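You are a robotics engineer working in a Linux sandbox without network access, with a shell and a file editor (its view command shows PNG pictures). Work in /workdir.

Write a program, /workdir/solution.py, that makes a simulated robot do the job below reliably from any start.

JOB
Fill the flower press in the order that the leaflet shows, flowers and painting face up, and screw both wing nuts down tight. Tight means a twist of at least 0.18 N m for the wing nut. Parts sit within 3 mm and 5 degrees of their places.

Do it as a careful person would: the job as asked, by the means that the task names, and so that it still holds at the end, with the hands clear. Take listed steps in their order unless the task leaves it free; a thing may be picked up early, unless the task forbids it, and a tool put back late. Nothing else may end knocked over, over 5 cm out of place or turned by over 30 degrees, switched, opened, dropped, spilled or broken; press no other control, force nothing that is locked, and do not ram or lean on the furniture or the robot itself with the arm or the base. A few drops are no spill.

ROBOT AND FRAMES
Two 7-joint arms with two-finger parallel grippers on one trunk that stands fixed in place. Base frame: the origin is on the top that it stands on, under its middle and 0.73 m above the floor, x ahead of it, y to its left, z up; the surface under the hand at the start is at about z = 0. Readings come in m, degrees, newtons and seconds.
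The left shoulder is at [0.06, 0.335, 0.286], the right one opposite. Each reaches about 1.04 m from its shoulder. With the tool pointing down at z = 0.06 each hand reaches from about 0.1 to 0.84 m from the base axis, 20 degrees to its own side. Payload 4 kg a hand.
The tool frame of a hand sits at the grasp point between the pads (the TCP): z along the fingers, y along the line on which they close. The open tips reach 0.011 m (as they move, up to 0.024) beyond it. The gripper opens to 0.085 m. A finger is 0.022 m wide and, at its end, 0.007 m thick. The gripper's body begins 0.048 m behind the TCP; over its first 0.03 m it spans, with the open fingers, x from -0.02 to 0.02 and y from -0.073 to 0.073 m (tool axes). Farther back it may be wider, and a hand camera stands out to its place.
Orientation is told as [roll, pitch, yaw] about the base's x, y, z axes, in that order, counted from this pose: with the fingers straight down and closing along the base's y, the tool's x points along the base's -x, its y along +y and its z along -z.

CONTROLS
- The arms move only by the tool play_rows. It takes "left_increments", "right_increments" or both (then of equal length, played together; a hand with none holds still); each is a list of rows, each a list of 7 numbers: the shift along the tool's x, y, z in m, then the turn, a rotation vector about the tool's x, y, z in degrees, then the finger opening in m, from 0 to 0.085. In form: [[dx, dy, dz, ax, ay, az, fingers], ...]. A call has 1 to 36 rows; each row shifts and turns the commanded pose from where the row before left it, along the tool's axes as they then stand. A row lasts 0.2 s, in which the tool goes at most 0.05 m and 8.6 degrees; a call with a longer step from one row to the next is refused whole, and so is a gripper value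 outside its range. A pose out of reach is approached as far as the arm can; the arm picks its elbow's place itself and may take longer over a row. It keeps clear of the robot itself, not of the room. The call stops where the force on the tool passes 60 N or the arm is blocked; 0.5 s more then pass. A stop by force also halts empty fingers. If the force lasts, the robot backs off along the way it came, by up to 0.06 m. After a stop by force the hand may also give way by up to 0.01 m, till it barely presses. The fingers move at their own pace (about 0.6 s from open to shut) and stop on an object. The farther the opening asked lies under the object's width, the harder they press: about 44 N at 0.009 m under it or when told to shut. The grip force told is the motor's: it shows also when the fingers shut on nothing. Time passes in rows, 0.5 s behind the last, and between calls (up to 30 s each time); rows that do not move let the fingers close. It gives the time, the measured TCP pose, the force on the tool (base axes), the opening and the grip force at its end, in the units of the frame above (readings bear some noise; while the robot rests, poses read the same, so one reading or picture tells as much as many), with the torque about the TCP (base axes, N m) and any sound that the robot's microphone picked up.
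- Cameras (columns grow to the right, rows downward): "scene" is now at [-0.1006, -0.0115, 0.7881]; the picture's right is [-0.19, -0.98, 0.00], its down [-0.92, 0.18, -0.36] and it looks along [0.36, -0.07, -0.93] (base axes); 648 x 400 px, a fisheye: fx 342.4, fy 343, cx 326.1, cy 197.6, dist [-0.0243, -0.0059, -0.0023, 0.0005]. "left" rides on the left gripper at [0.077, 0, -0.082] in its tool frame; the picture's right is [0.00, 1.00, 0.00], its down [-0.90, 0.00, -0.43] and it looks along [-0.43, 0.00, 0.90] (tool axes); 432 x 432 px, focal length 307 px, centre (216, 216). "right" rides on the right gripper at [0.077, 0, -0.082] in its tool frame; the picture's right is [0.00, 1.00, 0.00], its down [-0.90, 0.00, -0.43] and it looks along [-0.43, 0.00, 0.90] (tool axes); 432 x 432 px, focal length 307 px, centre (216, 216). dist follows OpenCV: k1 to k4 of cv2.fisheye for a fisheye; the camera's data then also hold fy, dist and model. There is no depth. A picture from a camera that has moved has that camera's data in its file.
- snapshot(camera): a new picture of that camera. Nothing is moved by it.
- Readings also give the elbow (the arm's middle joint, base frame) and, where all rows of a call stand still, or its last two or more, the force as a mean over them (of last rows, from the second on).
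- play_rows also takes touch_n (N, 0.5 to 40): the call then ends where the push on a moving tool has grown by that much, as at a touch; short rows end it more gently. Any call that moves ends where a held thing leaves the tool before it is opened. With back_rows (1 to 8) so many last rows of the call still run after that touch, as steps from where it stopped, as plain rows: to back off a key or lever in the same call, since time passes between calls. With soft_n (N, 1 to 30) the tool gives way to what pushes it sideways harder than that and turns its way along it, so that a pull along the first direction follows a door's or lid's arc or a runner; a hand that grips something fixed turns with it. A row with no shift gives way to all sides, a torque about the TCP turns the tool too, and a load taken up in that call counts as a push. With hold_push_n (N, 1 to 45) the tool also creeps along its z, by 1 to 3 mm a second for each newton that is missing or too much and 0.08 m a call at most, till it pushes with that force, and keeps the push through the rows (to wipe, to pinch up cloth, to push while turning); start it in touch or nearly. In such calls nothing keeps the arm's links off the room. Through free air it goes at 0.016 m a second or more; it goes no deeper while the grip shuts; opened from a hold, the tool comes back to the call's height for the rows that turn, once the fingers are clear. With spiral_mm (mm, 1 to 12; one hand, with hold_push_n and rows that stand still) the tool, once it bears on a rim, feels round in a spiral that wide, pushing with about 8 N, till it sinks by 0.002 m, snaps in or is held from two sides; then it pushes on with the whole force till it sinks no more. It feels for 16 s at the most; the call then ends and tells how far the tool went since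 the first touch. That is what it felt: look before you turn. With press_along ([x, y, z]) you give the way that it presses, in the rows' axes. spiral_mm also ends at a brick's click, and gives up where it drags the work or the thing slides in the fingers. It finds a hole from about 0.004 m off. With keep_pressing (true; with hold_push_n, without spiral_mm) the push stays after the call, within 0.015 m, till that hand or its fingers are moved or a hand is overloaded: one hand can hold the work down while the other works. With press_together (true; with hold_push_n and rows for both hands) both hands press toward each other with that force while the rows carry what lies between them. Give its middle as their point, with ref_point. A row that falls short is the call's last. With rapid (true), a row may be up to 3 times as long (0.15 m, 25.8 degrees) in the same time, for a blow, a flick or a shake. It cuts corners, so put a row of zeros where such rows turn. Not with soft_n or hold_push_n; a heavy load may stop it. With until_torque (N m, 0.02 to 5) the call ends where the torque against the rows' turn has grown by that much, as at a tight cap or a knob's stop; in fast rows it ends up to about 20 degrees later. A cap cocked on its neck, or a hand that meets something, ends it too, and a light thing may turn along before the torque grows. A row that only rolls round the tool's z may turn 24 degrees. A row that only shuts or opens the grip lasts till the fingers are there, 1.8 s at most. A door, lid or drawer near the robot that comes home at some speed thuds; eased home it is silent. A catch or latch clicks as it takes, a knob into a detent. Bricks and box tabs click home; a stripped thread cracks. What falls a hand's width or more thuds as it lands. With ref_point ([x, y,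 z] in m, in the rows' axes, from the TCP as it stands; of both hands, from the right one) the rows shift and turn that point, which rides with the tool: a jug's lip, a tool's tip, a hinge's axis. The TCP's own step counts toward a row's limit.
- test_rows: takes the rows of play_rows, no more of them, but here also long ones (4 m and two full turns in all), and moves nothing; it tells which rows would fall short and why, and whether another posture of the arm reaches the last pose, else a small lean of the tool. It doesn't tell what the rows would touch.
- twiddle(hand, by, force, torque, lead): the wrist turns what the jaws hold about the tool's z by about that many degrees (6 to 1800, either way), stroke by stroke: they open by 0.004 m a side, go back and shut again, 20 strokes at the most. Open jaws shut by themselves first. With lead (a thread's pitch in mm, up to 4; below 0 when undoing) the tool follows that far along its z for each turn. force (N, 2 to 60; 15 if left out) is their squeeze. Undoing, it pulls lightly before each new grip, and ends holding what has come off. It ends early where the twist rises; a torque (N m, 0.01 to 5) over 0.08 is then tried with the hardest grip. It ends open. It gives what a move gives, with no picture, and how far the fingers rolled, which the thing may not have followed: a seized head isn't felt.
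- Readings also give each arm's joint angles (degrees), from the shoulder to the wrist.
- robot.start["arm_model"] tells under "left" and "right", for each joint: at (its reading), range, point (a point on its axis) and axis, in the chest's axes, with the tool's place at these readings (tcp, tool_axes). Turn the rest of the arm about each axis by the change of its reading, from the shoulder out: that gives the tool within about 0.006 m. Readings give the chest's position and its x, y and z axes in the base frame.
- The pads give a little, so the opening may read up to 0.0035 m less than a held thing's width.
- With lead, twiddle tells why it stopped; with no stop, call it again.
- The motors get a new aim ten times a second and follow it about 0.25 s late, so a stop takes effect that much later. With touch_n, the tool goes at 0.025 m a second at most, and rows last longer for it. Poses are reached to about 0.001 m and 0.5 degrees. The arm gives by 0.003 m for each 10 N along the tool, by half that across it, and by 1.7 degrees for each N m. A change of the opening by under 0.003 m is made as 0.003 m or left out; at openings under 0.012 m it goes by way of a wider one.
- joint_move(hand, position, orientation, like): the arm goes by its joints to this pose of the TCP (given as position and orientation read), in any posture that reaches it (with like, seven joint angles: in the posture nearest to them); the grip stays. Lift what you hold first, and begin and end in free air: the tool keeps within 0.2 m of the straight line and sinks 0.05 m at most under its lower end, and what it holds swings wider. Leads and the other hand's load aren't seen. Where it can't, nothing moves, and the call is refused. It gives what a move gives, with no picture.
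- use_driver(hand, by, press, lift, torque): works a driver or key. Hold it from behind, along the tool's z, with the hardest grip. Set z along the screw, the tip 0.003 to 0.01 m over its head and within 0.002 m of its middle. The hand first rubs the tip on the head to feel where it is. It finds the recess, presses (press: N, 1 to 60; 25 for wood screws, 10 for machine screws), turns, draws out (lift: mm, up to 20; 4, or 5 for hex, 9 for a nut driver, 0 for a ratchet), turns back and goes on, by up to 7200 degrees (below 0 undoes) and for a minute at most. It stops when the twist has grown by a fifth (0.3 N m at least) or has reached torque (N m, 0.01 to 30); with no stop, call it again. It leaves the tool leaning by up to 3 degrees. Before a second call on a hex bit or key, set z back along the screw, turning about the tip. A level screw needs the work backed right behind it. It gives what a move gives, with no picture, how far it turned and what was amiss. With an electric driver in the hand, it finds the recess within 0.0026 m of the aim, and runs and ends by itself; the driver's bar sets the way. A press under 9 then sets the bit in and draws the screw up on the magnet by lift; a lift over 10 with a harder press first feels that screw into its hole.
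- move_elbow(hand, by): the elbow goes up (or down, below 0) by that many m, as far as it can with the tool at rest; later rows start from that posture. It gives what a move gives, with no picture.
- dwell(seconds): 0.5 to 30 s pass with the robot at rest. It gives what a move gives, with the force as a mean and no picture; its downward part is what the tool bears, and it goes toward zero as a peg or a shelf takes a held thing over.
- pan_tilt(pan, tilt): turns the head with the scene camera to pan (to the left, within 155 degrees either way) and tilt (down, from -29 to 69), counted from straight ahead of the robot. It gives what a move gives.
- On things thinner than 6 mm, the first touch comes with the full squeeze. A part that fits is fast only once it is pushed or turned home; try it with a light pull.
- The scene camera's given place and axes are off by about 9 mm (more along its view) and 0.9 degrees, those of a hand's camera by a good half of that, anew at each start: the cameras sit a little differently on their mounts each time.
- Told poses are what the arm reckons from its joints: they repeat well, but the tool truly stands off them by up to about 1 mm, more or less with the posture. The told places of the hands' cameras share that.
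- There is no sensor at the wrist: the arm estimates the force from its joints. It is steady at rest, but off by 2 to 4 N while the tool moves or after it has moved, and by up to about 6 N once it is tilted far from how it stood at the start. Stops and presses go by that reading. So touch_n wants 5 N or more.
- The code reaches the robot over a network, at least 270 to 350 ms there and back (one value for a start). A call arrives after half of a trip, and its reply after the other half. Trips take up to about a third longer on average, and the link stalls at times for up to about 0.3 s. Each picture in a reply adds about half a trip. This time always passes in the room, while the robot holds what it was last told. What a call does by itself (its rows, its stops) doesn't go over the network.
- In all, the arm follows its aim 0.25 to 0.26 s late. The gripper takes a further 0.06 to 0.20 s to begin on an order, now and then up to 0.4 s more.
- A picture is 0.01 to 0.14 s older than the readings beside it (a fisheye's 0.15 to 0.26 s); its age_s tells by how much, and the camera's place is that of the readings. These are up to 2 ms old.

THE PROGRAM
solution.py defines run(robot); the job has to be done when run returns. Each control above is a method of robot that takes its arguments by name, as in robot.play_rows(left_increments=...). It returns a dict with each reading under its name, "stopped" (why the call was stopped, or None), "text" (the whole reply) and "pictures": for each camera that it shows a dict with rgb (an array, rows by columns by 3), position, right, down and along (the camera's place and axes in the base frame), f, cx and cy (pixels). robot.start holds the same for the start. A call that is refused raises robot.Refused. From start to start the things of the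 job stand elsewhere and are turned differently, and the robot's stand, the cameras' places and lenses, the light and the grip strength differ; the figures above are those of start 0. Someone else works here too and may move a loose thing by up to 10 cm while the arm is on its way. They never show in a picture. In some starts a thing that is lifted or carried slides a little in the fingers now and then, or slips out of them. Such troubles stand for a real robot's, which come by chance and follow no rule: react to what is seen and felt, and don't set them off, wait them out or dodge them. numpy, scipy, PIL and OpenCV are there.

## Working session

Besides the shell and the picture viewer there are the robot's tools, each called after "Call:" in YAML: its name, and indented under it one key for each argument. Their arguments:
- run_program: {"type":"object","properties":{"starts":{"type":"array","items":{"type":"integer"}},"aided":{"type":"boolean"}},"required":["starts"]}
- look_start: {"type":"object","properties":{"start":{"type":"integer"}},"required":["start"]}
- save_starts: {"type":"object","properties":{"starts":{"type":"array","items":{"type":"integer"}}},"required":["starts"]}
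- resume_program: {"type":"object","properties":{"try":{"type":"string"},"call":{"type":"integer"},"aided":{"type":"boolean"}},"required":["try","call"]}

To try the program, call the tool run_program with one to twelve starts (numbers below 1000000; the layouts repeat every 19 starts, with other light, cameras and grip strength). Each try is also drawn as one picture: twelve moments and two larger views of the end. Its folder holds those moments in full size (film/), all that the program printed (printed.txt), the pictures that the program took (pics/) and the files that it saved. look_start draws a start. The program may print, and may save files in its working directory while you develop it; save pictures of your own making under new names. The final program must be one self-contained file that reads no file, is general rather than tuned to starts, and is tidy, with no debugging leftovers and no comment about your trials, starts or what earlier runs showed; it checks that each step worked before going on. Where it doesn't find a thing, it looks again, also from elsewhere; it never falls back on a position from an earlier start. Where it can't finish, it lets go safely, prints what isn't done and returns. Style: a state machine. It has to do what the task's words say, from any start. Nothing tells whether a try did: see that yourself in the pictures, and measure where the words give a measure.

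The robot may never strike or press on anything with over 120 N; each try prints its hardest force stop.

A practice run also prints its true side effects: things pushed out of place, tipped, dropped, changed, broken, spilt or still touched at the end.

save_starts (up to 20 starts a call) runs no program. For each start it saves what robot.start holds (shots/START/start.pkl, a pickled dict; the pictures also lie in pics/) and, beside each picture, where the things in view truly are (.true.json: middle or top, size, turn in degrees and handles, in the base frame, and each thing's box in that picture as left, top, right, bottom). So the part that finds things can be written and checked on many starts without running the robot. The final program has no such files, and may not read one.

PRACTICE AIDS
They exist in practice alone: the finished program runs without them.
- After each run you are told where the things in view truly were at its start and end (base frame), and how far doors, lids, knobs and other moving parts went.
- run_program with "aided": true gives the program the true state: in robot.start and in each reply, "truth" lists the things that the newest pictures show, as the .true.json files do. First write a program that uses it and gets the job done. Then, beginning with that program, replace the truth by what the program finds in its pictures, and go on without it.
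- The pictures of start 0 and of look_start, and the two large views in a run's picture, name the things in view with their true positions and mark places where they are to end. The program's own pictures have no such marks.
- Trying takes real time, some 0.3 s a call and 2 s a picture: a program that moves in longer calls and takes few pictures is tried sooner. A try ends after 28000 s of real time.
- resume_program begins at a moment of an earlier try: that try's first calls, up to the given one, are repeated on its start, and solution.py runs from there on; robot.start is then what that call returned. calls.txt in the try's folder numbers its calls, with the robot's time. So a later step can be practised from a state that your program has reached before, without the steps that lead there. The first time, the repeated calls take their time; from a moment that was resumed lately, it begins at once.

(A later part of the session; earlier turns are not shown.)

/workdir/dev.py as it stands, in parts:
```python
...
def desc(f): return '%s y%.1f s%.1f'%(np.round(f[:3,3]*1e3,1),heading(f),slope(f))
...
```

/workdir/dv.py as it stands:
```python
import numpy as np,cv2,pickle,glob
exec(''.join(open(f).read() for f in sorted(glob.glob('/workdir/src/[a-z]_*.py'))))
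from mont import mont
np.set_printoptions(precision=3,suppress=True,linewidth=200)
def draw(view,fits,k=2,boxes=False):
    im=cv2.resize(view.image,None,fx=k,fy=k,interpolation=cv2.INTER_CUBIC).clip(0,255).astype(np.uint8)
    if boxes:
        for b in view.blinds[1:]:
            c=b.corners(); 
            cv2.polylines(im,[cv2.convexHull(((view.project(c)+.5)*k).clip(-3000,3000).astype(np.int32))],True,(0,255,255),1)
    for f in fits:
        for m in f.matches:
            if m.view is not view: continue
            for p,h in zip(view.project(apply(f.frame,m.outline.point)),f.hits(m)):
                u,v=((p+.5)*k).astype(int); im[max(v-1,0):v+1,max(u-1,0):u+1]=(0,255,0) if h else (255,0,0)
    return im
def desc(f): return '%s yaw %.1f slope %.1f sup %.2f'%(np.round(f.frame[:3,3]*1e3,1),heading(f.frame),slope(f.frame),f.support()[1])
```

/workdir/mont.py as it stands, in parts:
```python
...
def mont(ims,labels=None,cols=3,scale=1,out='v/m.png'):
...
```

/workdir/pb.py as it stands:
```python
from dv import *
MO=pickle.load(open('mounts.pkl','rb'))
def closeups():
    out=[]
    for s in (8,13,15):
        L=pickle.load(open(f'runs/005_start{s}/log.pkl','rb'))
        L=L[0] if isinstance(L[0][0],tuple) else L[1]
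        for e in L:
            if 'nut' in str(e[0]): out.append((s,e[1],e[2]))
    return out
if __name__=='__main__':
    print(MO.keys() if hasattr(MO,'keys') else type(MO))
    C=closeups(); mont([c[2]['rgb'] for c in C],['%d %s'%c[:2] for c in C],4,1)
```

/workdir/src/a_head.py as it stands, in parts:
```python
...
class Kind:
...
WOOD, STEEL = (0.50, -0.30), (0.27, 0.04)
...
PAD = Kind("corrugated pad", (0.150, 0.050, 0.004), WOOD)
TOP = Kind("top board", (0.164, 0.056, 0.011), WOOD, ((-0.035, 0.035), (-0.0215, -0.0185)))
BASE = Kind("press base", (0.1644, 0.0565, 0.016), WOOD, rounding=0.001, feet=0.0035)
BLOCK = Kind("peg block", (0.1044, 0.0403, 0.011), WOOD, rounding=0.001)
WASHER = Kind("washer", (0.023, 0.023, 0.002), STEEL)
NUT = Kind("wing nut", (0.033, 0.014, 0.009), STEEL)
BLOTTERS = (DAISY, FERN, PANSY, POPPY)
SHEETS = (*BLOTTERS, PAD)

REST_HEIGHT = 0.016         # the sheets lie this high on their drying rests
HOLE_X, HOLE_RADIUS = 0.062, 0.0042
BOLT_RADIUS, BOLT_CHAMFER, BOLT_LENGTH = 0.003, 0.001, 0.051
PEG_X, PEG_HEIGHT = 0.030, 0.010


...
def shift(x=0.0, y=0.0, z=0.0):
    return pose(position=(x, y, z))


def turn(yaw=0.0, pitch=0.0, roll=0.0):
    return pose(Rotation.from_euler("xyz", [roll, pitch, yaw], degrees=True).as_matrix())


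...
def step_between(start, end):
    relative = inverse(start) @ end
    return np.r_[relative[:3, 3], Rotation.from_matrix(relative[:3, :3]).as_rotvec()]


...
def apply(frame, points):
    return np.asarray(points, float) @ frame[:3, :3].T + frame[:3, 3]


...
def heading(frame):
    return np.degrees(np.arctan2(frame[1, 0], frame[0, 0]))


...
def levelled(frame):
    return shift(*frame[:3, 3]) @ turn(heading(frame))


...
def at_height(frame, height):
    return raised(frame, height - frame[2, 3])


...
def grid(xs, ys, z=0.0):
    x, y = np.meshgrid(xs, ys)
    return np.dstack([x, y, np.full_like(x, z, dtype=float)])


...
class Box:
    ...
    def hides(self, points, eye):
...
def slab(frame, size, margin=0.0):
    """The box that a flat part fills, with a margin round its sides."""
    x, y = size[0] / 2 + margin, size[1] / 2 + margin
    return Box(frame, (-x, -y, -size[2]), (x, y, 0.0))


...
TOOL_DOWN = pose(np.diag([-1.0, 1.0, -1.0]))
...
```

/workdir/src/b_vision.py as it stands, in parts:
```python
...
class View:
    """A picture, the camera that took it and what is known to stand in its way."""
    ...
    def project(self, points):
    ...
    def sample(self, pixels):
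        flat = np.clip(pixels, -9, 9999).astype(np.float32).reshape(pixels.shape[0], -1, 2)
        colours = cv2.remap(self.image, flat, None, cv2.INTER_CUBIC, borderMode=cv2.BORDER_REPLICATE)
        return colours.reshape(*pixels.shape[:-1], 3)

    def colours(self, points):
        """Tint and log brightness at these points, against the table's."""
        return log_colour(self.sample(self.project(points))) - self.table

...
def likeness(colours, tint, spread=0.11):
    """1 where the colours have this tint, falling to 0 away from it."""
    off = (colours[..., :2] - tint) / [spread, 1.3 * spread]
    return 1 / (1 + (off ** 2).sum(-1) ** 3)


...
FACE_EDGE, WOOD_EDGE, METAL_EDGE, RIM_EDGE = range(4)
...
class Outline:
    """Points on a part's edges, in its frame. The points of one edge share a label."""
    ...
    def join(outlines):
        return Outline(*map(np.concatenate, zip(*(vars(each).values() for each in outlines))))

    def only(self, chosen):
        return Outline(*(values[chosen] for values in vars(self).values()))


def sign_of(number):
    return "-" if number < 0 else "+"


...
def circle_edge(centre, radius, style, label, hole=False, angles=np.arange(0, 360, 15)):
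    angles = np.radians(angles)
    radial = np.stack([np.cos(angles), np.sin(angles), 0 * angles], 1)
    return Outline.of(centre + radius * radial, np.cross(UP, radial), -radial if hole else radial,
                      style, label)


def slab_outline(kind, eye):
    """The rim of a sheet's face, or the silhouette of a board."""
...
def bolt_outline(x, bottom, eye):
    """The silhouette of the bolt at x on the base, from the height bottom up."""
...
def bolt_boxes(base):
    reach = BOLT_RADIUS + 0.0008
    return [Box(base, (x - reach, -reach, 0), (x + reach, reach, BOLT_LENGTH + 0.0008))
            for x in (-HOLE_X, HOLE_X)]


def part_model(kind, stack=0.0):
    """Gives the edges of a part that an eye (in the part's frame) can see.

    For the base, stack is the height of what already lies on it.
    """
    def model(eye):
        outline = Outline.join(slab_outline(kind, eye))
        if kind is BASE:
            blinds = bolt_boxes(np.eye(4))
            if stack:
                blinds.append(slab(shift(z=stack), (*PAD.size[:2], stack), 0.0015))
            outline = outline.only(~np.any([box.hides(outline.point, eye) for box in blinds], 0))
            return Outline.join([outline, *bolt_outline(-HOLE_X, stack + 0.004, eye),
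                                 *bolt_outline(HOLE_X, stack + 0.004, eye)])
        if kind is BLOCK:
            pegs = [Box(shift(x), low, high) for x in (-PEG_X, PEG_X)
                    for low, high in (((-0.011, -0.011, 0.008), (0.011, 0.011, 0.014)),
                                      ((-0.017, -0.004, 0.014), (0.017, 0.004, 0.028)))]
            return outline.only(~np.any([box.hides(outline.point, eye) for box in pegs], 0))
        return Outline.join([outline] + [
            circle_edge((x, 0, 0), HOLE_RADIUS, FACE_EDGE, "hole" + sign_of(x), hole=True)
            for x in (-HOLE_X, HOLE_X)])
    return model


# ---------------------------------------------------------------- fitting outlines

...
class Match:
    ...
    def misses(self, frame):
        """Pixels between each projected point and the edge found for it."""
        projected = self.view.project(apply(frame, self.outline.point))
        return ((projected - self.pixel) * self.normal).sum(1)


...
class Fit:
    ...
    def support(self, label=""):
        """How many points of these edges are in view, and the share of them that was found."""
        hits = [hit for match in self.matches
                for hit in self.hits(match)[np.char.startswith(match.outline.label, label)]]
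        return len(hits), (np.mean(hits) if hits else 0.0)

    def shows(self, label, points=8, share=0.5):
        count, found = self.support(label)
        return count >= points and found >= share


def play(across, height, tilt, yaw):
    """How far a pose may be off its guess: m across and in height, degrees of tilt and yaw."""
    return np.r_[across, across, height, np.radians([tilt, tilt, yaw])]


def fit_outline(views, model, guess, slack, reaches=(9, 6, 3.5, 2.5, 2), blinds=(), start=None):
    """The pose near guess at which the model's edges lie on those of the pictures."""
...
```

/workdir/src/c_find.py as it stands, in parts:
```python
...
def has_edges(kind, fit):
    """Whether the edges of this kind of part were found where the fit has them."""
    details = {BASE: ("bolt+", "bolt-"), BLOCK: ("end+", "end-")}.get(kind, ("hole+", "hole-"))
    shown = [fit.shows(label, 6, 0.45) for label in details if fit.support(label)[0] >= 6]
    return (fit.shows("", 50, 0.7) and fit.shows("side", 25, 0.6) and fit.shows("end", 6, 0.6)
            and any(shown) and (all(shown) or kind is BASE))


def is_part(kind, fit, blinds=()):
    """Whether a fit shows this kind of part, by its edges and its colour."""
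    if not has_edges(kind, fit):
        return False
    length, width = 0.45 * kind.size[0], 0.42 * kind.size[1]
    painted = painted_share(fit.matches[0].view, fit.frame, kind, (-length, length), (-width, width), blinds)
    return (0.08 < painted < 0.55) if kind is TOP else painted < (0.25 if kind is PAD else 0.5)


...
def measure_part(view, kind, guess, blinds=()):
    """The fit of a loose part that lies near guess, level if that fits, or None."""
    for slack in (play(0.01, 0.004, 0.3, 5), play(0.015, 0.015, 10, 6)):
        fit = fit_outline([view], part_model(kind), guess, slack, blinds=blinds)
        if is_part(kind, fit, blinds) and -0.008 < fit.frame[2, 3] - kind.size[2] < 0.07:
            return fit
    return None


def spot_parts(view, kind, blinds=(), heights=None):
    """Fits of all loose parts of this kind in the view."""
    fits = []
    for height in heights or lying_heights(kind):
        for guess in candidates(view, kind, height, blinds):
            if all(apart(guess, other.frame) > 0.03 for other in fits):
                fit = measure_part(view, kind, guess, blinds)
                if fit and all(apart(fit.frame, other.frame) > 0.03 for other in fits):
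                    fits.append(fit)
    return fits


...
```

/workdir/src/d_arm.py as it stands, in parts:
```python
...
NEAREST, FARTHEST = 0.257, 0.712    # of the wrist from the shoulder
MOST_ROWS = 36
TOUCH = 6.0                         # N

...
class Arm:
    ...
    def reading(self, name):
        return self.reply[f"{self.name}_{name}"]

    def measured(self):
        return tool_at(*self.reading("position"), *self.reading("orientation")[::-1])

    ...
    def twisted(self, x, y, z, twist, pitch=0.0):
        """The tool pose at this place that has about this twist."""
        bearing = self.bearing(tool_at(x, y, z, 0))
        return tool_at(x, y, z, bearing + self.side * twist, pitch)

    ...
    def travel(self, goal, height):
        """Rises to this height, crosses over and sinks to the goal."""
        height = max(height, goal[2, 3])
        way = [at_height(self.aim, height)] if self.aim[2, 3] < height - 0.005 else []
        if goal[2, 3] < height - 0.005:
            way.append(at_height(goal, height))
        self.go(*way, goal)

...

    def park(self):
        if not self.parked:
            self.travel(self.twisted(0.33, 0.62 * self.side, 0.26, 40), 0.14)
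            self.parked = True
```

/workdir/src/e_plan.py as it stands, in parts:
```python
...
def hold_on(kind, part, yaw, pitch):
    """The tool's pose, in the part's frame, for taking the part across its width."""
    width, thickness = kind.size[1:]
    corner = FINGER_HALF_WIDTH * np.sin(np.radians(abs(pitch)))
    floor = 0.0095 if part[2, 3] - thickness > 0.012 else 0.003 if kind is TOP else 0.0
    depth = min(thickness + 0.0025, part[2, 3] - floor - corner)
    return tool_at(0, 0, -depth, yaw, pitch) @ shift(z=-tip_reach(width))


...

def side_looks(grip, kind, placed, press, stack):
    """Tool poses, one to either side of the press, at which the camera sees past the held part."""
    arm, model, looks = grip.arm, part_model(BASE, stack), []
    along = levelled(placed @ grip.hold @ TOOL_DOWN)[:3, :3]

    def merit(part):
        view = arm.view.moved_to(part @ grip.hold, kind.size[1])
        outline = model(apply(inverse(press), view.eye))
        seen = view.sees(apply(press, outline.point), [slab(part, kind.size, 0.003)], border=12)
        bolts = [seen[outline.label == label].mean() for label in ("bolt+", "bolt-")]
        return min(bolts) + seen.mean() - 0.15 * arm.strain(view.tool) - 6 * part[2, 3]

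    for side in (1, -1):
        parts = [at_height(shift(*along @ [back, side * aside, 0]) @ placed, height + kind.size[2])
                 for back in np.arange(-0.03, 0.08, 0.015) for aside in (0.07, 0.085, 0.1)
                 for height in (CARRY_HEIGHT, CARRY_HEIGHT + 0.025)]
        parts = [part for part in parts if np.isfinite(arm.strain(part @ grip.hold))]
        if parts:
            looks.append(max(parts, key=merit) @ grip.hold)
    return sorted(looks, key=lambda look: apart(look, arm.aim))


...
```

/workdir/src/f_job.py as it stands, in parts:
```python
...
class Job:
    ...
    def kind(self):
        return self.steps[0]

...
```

View /workdir/v/m.png

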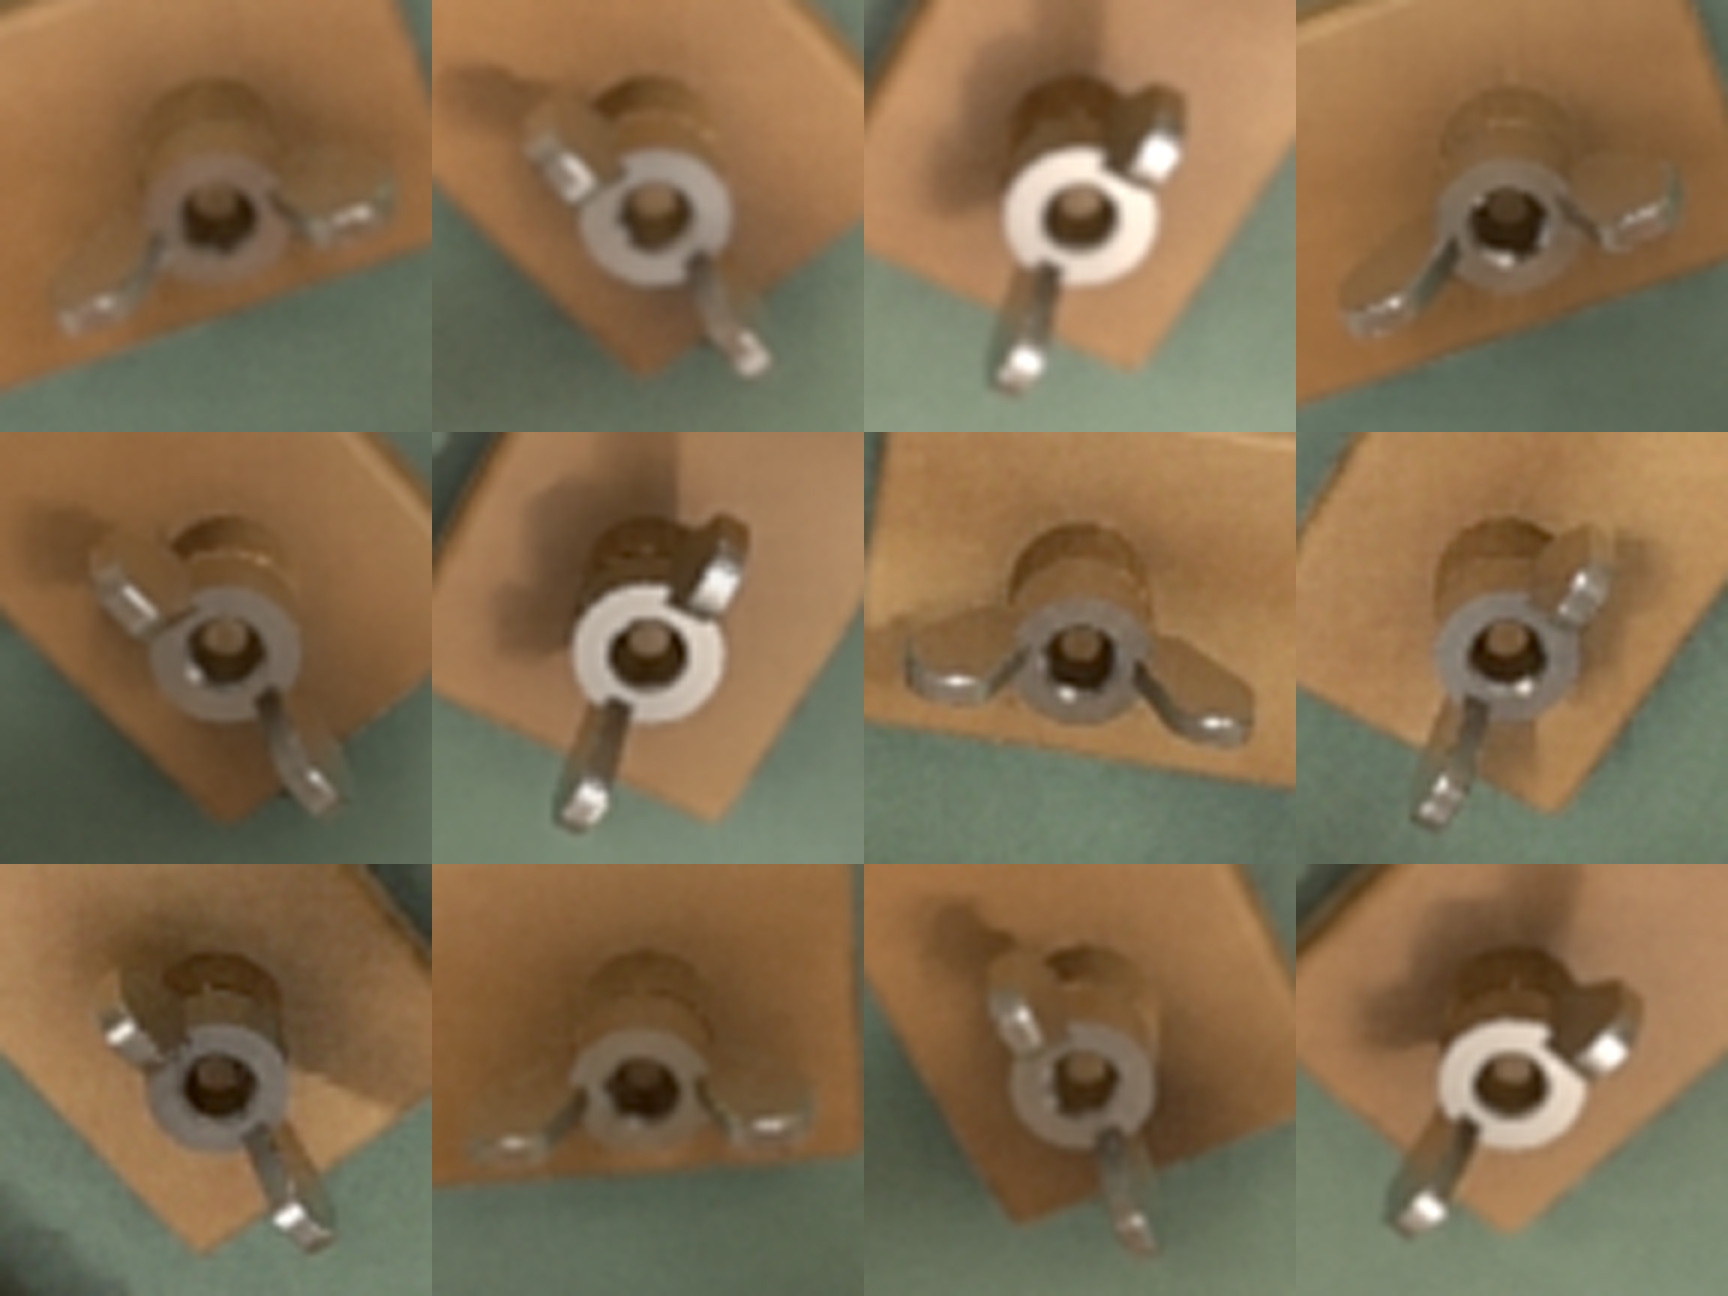

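```bash
cd /workdir; cat > t16.py <<'E'
from pb import *
C=closeups(); ims=[]
def ring(R,r,skip):
    a=np.arange(0,360,10); a=a[np.abs(np.sin(np.radians(a)))>=skip]
    o=Outline.join([circle_edge((0,0,0),R,FACE_EDGE,'rim',angles=a),circle_edge((0,0,0),r,FACE_EDGE,'hole',True)])
    return lambda eye:o
for s,h,p in C:
    v=View(p,MO[(s,h)],.085)
    bl=spot_parts(v,BLOCK)
    fs=[]
    for b in bl[:1]:
        for x in (-PEG_X,PEG_X):
            for nm,m,z,rr in (('W',ring(.0115,.0035,0),.012,.0075),('N',ring(.0065,.0033,.4),.019,.005)):
                g=b.frame@shift(x,0,z); g=at_height(levelled(g),.011+z)
                f=fit_outline([v],m,g,play(.002,.0005,.3,.3),(4,3,2,2))
                a=np.radians(np.arange(0,360,15)); c=np.median(v.colours(apply(f.frame,rr*np.c_[np.cos(a),np.sin(a),0*a])[None])[0],0)
                ms=[np.median(f.matches[0].misses(f.frame)[(f.matches[0].outline.label==l)&f.matches[0].found]) for l in('rim','hole')]
                if f.support('rim')[1]>.4:
                  print(s,h,x,nm,np.round(step_between(g,f.frame)[:3]*1e3,1),'rim %.2f hole %.2f'%(f.support('rim')[1],f.support('hole')[1]),c,np.round(ms,2),'bz %.1f'%(b.frame[2,3]*1e3))
                if f.support('rim')[1]>.6: fs.append(f)
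    im=draw(v,fs,4); u,w=(v.project(bl[0].frame[:3,3])*4).astype(int) if bl else (800,800)
    ims.append(im[w-215:w+215,u-215:u+215])
mont(ims,['']*12,4,1)
E
python3 t16.py
```

```text
8 left -0.03 W [0.1 0.4 0.1] rim 0.75 hole 0.83 [ 0.347 -0.037 -0.224] [-0.17 -0.28] bz 11.0
8 left -0.03 N [ 2.2 -1.9 -0. ] rim 0.50 hole 0.33 [ 0.383 -0.069 -0.245] [-0.03 -0.02] bz 11.0
8 left 0.03 N [0.2 1.3 0.1] rim 0.88 hole 0.92 [ 0.396 -0.047 -0.414] [-0.34  0.27] bz 11.0
8 left -0.03 W [-0.   0.3  0.1] rim 1.00 hole 1.00 [ 0.279  0.072 -0.078] [-0.05  0.1 ] bz 10.8
8 left 0.03 N [-0.7  1.1  0.1] rim 0.65 hole 0.83 [ 0.244  0.101 -0.045] [-0.58  0.16] bz 10.8
8 left -0.03 W [-0.2 -0.2  0.3] rim 1.00 hole 1.00 [0.116 0.208 0.692] [-0.45 -0.44] bz 10.9
8 left 0.03 N [-0.6 -0.9  0.1] rim 0.85 hole 1.00 [0.218 0.116 0.533] [-0.76  0.29] bz 10.9
13 left -0.03 W [ 0.4  0.6 -0. ] rim 0.89 hole 0.92 [ 0.351 -0.023 -0.219] [-0.06 -0.16] bz 10.3
13 left 0.03 N [0.6 1.3 0. ] rim 0.88 hole 0.83 [ 0.362 -0.048 -0.304] [-0.43  0.38] bz 10.3
13 left -0.03 W [-0.1  0.1  0.1] rim 1.00 hole 1.00 [0.286 0.066 0.077] [-0.05  0.15] bz 11.2
13 left 0.03 N [-0.6  0.8  0.1] rim 0.58 hole 0.88 [ 0.319  0.017 -0.193] [-0.55  0.54] bz 11.2
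13 left -0.03 W [-0.1 -0.4  0.3] rim 1.00 hole 1.00 [0.134 0.212 0.825] [-0.38 -0.14] bz 11.0
13 left 0.03 N [-0.3 -0.6  0.2] rim 0.92 hole 0.79 [0.221 0.122 0.46 ] [-0.56  0.6 ] bz 11.0
13 right -0.03 N [-0.  1.  0.] rim 1.00 hole 0.92 [ 0.33  -0.01  -0.324] [-0.39  0.11] bz 11.5
13 right 0.03 W [0.4 0.2 0. ] rim 0.69 hole 0.88 [ 0.374 -0.06  -0.246] [-0.04 -0.01] bz 11.5
13 right 0.03 N [-0.3 -1.4 -0. ] rim 0.50 hole 0.38 [ 0.387 -0.096 -0.257] [ 0.5  -0.15] bz 11.5
13 right -0.03 N [0.5 0.7 0. ] rim 0.81 hole 0.83 [ 0.266  0.068 -0.254] [-0.26  0.39] bz 11.5
13 right 0.03 W [-0.1  0.2  0.1] rim 0.94 hole 1.00 [ 0.254  0.092 -0.016] [-0.05  0.17] bz 11.5
13 right -0.03 N [ 0.5 -0.3  0. ] rim 0.88 hole 0.92 [ 0.249  0.08  -0.302] [-0.09  0.18] bz 12.4
13 right 0.03 W [0.  0.2 0.2] rim 1.00 hole 1.00 [0.137 0.221 0.793] [-0.37 -0.18] bz 12.4
15 left -0.03 W [ 0.4  0.8 -0. ] rim 0.81 hole 0.92 [ 0.329 -0.018 -0.286] [-0.02 -0.12] bz 10.4
15 left 0.03 N [0.4 1.7 0. ] rim 0.92 hole 1.00 [ 0.354 -0.071 -0.373] [-0.3   0.22] bz 10.4
15 left -0.03 W [-0.1  0.5  0. ] rim 1.00 hole 1.00 [0.244 0.11  0.106] [-0.06  0.04] bz 9.8
15 left 0.03 N [-1.   1.1  0. ] rim 0.73 hole 0.92 [ 0.317  0.001 -0.313] [-0.55  0.06] bz 9.8
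15 left -0.03 W [-0.3 -0.8  0.2] rim 1.00 hole 1.00 [0.122 0.242 0.854] [-0.31 -0.35] bz 10.4
15 left -0.03 N [1.3 1.5 0. ] rim 0.58 hole 0.17 [0.124 0.242 0.853] [ 0.06 -0.09] bz 10.4
15 left 0.03 N [-0.7 -1.1  0.1] rim 0.92 hole 0.88 [0.226 0.118 0.519] [-0.6   0.45] bz 10.4
```

```bash
cd /workdir; cat >> t16.py <<'E'
print()
for k in range(4):
    vs=[View(p,MO[(s,h)],.085) for s,h,p in C[3*k:3*k+3]]
    b=spot_parts(vs[0],BLOCK)[0]; b=fit_outline(vs,part_model(BLOCK),b.frame,play(.003,.003,.3,2),(4,3,2,2))
    print('block',desc(b))
    for x in (-PEG_X,PEG_X):
        for nm,m,z,rr in (('W',ring(.0115,.0035,0),.012,.0075),('N',ring(.00675,.00345,.4),.0205,.005)):
            g=b.frame@shift(x,0,z)
            f=fit_outline(vs,m,g,play(.002,.003,.3,.3),(4,3,2,2))
            if f.support('rim')[1]>.6: print(nm,np.round(step_between(g,f.frame)[:3]*1e3,2),desc(f),[np.round([np.median(mm.misses(f.frame)[(mm.outline.label==l)&mm.found]) for mm in f.matches],2) for l in('rim','hole')])
            if nm=='N' and f.support('rim')[1]>.6:
                # wing plane pictures
                pts=grid(np.arange(-.022,.022,.0001),np.arange(.014,-.014,-.0001)); pts=pts[...,[0,2,1]]
                for v in vs[:1]:
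                    im=v.sample(v.project(apply(f.frame,pts))).clip(0,255); im=(255*(im/255)**.7).astype(np.uint8)
                    im[::50,::5]=255; im[::5,20::50]=255
                    if k==0 and x>0 or k==0: ims=[]
                    ims.append(im)
mont(ims,['']*len(ims),2,2)
E
python3 t16.py | tail -13
```

```text
block [425.1 194.3  12.3] yaw 108.4 slope 0.1 sup 0.84
W [-0.09  0.02 -0.74] [434.6 165.8  23.5] yaw 108.4 slope 0.2 sup 0.87 [array([-0.17,  0.01, -0.31]), array([-0.03,  0.1 , -0.46])]
N [-0.3   0.17 -3.51] [415.7 222.5  29.3] yaw 108.4 slope 0.2 sup 0.98 [array([-0.01, -0.13, -0.28]), array([0.25, 0.02, 0.16])]
block [456.7 141.1  11.7] yaw 102.6 slope 0.1 sup 0.96
W [-0.1   0.04 -0.58] [463.3 111.7  23.2] yaw 102.6 slope 0.2 sup 0.96 [array([ 0.04, -0.  , -0.41]), array([-0.03,  0.14, -0.12])]
N [-0.12  0.09 -3.1 ] [450.1 170.2  29.2] yaw 102.6 slope 0.1 sup 0.91 [array([-0.13, -0.11, -0.25]), array([0.35, 0.26, 0.36])]
block [ 412.1 -175.8   12.3] yaw 84.7 slope 0.2 sup 0.99
N [ 0.17  0.2  -3.48] [ 409.2 -205.6   29.2] yaw 84.7 slope 0.2 sup 0.93 [array([-0.04,  0.03, -0.03]), array([-0.19,  0.31,  0.04])]
W [ 0.05  0.18 -0.68] [ 414.7 -145.9   23.7] yaw 84.7 slope 0.3 sup 0.93 [array([-0.04,  0.02, -0.3 ]), array([-0.25,  0.14, -0.22])]
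block [382.4 192.6  12. ] yaw 90.6 slope 0.1 sup 0.71
W [-0.1  -0.09 -0.8 ] [382.8 162.5  23.2] yaw 90.6 slope 0.2 sup 0.91 [array([-0.16, -0.06, -0.22]), array([-0.3 , -0.01, -0.36])]
N [-0.21  0.1  -3.35] [382.  222.4  29.2] yaw 90.6 slope 0.2 sup 0.89 [array([ 0.08, -0.09, -0.18]), array([-0.03, -0.01,  0.34])]
```

View /workdir/v/m.png

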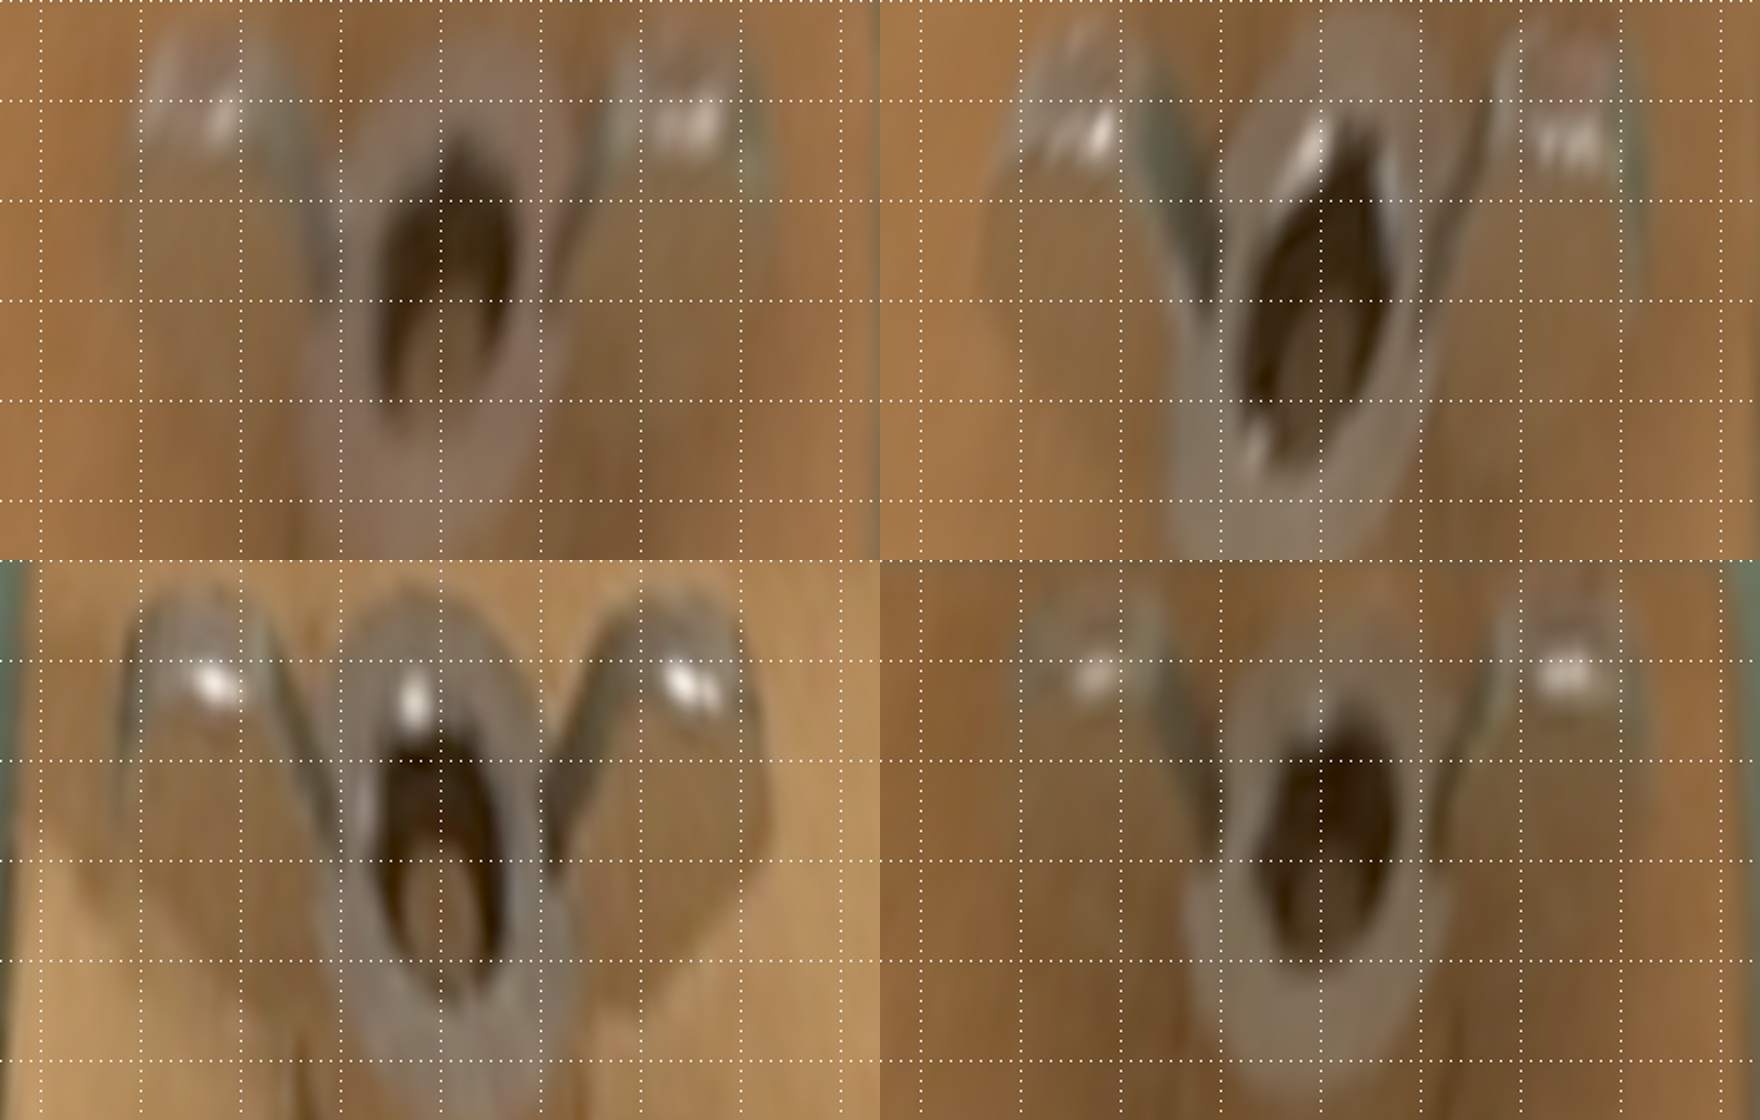

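```bash
cd /workdir; python3 - <<'E'
import re
def sub(f,a,b,n=1):
    s=open(f).read(); assert s.count(a)>=1,(f,a); open(f,'w').write(s.replace(a,b,n))
A='src/a_head.py'
sub(A,'NUT = Kind("wing nut", (0.033, 0.014, 0.009), STEEL)','NUT = Kind("wing nut", (0.033, 0.0138, 0.008), STEEL)')
sub(A,'SHEETS = (*BLOTTERS, PAD)\n','SHEETS = (*BLOTTERS, PAD)\nRINGS = (WASHER, NUT)\n')
sub(A,'HOLE_X, HOLE_RADIUS = 0.062, 0.0042','HOLE_X, HOLE_RADIUS, BORE_RADIUS = 0.062, 0.0042, 0.0035')
sub(A,'PEG_X, PEG_HEIGHT = 0.030, 0.010\n','PEG_X, PEG_HEIGHT = 0.030, 0.021\nBOLTS = (-HOLE_X, HOLE_X)\nWING_CREST = ((0.008, 0.0055), (0.0095, 0.0085), (0.011, 0.0097), (0.0125, 0.01), (0.014, 0.0093))\n')
B='src/b_vision.py'
s=open(B).read()
i=s.index('def part_model'); j=s.index('# ---------------------------------------------------------------- fitting outlines')
s=s[:i]+'''def press_model(stack=0.0, bare=BOLTS):
    """The base's silhouette and its bare bolts, under a stack of this height."""
    blinds = bolt_boxes(np.eye(4)) + [slab(shift(x, 0, BOLT_LENGTH + 0.01), (0.034, 0.034, 0.022))
                                      for x in BOLTS if x not in bare]
    if stack:
        blinds.append(slab(shift(z=stack), (*PAD.size[:2], stack), 0.0015))
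    if stack > 0.035:
        blinds.append(slab(shift(z=stack), TOP.size, 0.0015))

    def model(eye):
        outline = Outline.join(slab_outline(BASE, eye))
        outline = outline.only(~np.any([box.hides(outline.point, eye) for box in blinds], 0))
        return Outline.join([outline] + [edge for x in bare for edge in bolt_outline(x, stack + 0.004, eye)])
    return model


def part_model(kind):
    """Gives the edges of a part that an eye (in the part's frame) can see."""
    def block(eye):
        outline = Outline.join(slab_outline(kind, eye))
        pegs = [Box(shift(x), low, high) for x in (-PEG_X, PEG_X)
                for low, high in (((-0.011, -0.011, 0.008), (0.011, 0.011, 0.014)),
                                  ((-0.017, -0.004, 0.014), (0.017, 0.004, 0.028)))]
        return outline.only(~np.any([box.hides(outline.point, eye) for box in pegs], 0))

    def ring(eye):
        angles = np.arange(0, 360, 10)
        outline = Outline.join([circle_edge((0, 0, 0), kind.size[1] / 2, FACE_EDGE, "rim", angles=angles),
                                circle_edge((0, 0, 0), BORE_RADIUS, FACE_EDGE, "bore", hole=True)])
        wings = [Box(side, low, high) for side in (turn(0), turn(180)) if kind is NUT
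                 for low, high in (((0.0055, -0.002, -0.001), (0.0165, 0.002, 0.004)),
                                   ((0.008, -0.002, 0.004), (0.0165, 0.002, 0.01)))]
        return outline.only(~np.any([box.hides(outline.point, eye) for box in wings], 0)) if wings else outline

    def layer(eye):
        return Outline.join(slab_outline(kind, eye) + [
            circle_edge((x, 0, 0), HOLE_RADIUS, FACE_EDGE, "hole" + sign_of(x), hole=True) for x in BOLTS])

    return {BASE: press_model(), BLOCK: block, WASHER: ring, NUT: ring}.get(kind, layer)


'''+s[j:]
s=s.replace("for x in (-HOLE_X, HOLE_X)]\n\n\ndef press","for x in BOLTS]\n\n\ndef press")
open(B,'w').write(s)

C='src/c_find.py'
sub(C,'''    details = {BASE''','''    if kind in RINGS:
        return fit.shows("rim", 8, 0.6) and fit.shows("bore", 12, 0.6)
    details = {BASE''')
sub(C,'''    length, width = 0.45 * kind.size[0], 0.42 * kind.size[1]
''','''    if kind in RINGS:
        face = circle_edge((0, 0, 0), (BORE_RADIUS + kind.size[1] / 2) / 2, FACE_EDGE, "").point
        red, blue, _ = np.median(fit.matches[0].view.colours(apply(fit.frame, face)[None])[0], 0)
        return 0.06 < red < 0.45 and -0.14 < blue < 0.3
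    length, width = 0.45 * kind.size[0], 0.42 * kind.size[1]
''')
sub(C,'''    for slack in (play(0.01, 0.004, 0.3, 5), play(0.015, 0.015, 10, 6)):
''','''    if kind in RINGS:
        fit = fit_outline([view], part_model(kind), guess, play(0.003, 0.0004, 0.3, 0.3), (5, 3, 2, 2), blinds)
        return fit if is_part(kind, fit) else None
    for slack in (play(0.01, 0.004, 0.3, 5), play(0.015, 0.015, 10, 6)):
''')
sub(C,'''def spot_parts(view, kind, blinds=(), heights=None):
    """Fits of all loose parts of this kind in the view."""
    fits = []
''','''def spot_rings(view, kind, blinds=()):
    """Fits of the washers or nuts on the pegs of the blocks in the view."""
    guesses = [at_height(levelled(block.frame @ shift(x)), PEG_HEIGHT + kind.size[2])
               for block in spot_parts(view, BLOCK, blinds) for x in (-PEG_X, PEG_X)]
    return [fit for guess in guesses if (fit := measure_part(view, kind, guess, blinds))]


def spot_parts(view, kind, blinds=(), heights=None):
    """Fits of all loose parts of this kind in the view."""
    if kind in RINGS:
        return spot_rings(view, kind, blinds)
    fits = []
''')

D='src/d_arm.py'
sub(D,'''    def park(self):
        if not self.parked:
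            self.travel(self.twisted(0.33, 0.62 * self.side, 0.26, 40), 0.14)
            self.parked = True
''','''    def park(self):
        """Takes the hand out of the way and the arm back to its usual posture."""
        if self.parked:
            return
        x, y, z = 0.33, 0.62 * self.side, 0.26
        goal, twist = self.twisted(x, y, z, 40), self.twist(self.aim)
        wound_up = twist < 20 and self.reading("joint angles")[6] < 0
        self.travel(self.twisted(x, y, z, twist) if wound_up else goal, 0.14)
        if np.abs(self.reading("joint angles") - USUAL_POSTURE).max() > 60:
            self.reply = self.robot.joint_move(hand=self.name, position=[x, y, z], like=USUAL_POSTURE.tolist(),
                                               orientation=[0, 0, heading(goal @ TOOL_DOWN)])
            self.aim = self.measured()
        self.parked = True
''')
sub(D,'MOST_ROWS = 36\n','USUAL_POSTURE = np.array([-45, 15, 0, 98, 0, 67, 140])\nMOST_ROWS = 36\n')

P='src/e_plan.py'
sub(P,'''    depth = min(thickness + 0.0025, part[2, 3] - floor - corner)
''','''    depth = min(0.0055 if kind is NUT else thickness + 0.0025, part[2, 3] - floor - corner)
''')
sub(P,'def side_looks(grip, kind, placed, press, stack):','def side_looks(grip, kind, placed, press, model):')
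sub(P,"    arm, model, looks = grip.arm, part_model(BASE, stack), []\n","    arm, looks = grip.arm, []\n")
sub(P,'''bolts = [seen[outline.label == label].mean() for label in ("bolt+", "bolt-")]''','''bolts = [seen[outline.label == label].mean() for label in ("bolt+", "bolt-") if label in outline.label]''')
E
cat > t17.py <<'E'
from pb import *
for s,h,p in closeups():
    v=View(p,MO[(s,h)],.085)
    out=[]
    for k in RINGS:
        for f in spot_parts(v,k):
            out.append(k.name+' '+desc(f))
            if k is NUT:
                yaws=np.arange(-90,90,3); crest=np.array([[sg*r,0,z] for r,z in WING_CREST for sg in(-1,1)])
                pts=np.array([[apply(f.frame@turn(y),crest+[0,o,0]) for o in (0,-.0035,.0035)] for y in yaws])
                c=v.colours(pts.reshape(len(yaws),-1,3)).reshape(len(yaws),3,-1,3)
                l=likeness(c,STEEL,.17); sc=l[:,0].mean(-1)-.5*l[:,1:].mean((1,2))
                sc2=np.convolve(np.r_[sc[-2:],sc,sc[:2]],[1,2,3,2,1],'valid')/9
                b=sc2.argmax(); far=np.abs((yaws-yaws[b]+90)%180-90)>20
                out.append('yaw %d %.2f next %.2f'%(yaws[b],sc2[b],sc2[far].max()))
    print(s,h,out)
E
python3 t17.py; cat t12.py
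```

```text
8 left ['washer [434.7 165.9  23. ] yaw 108.2 slope 0.0 sup 0.80', 'wing nut [415.8 222.7  29. ] yaw 108.2 slope 0.0 sup 0.96', 'yaw 0 0.76 next 0.20']
8 left ['washer [434.8 165.8  23. ] yaw 108.2 slope 0.0 sup 1.00', 'wing nut [415.8 222.6  29. ] yaw 108.2 slope 0.0 sup 1.00', 'yaw 0 0.87 next 0.29']
8 left ['washer [434.3 165.6  23.2] yaw 108.6 slope 0.0 sup 1.00', 'wing nut [415.5 222.4  29. ] yaw 108.6 slope 0.0 sup 1.00', 'yaw -3 0.75 next 0.27']
13 left ['washer [463.1 111.7  23. ] yaw 102.5 slope 0.0 sup 0.90', 'wing nut [450.2 170.2  29. ] yaw 102.5 slope 0.0 sup 0.86', 'yaw 0 0.67 next 0.24']
13 left ['washer [463.4 111.6  23.1] yaw 102.5 slope 0.0 sup 1.00', 'wing nut [450.4 170.2  29. ] yaw 102.5 slope 0.0 sup 0.94', 'yaw 0 0.83 next 0.23']
13 left ['washer [463.2 111.7  23.2] yaw 102.6 slope 0.0 sup 1.00', 'wing nut [450.1 170.4  29. ] yaw 102.6 slope 0.0 sup 1.00', 'yaw 0 0.75 next 0.26']
13 right ['washer [ 415.  -145.5   23. ] yaw 84.7 slope 0.0 sup 0.77', 'wing nut [ 409.3 -205.6   29. ] yaw 84.7 slope 0.0 sup 0.94', 'yaw 0 0.70 next 0.23']
13 right ['washer [ 414.8 -146.    23. ] yaw 84.7 slope 0.0 sup 0.97', 'wing nut [ 409.2 -205.7   29. ] yaw 84.7 slope 0.0 sup 0.94', 'yaw 0 0.85 next 0.24']
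13 right ['washer [ 414.6 -145.9   23.2] yaw 84.7 slope 0.0 sup 1.00', 'wing nut [ 409.1 -205.7   29. ] yaw 84.7 slope 0.0 sup 1.00', 'yaw 0 0.83 next 0.27']
15 left ['washer [383.1 162.9  23. ] yaw 90.6 slope 0.0 sup 0.85', 'wing nut [382.3 222.7  29. ] yaw 90.6 slope 0.0 sup 0.96', 'yaw 0 0.53 next 0.22']
15 left ['washer [382.8 162.4  23. ] yaw 90.6 slope 0.0 sup 1.00', 'wing nut [382.  222.1  29. ] yaw 90.6 slope 0.0 sup 0.92', 'yaw 0 0.88 next 0.29']
15 left ['washer [382.6 162.5  23.1] yaw 90.6 slope 0.0 sup 1.00', 'wing nut [381.8 222.3  29. ] yaw 90.6 slope 0.0 sup 1.00', 'yaw -3 0.71 next 0.29']
from dv import *
from tt import truth
class R: 
    start=pickle.load(open('shots/0/start.pkl','rb'))
for s in range(19):
    T=truth(s); j=Job(R); j.leaflet=shift(.53)@turn(0,-60.5)
    fr=lambda n:[shift(*t['centre'][:2],t['foot_top_z'][1])@turn(t['yaw']) for t in T if t['name']==n]
    if not fr('flower press base'): print(s,'no base'); continue
    j.press=at_height(fr('flower press base')[0],.016)
    out=[]
    for yaw in (0,180):
        o=[]
        for k in (*BLOTTERS,TOP,PAD):
            for f in fr('painted top board' if k is TOP else k.name):
                g=j.grips(k,f,[turn(yaw)] if k.mark else [turn(0),turn(180)])
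                if k.mark or yaw: o.append('%s%d:%.1f'%(g[0].arm.name[0],round(np.degrees(np.arcsin(g[0].hold[2,0]))),g[0].cost) if g else '--')
        out.append(' '.join(o))
    print(s,' | '.join(out))
```

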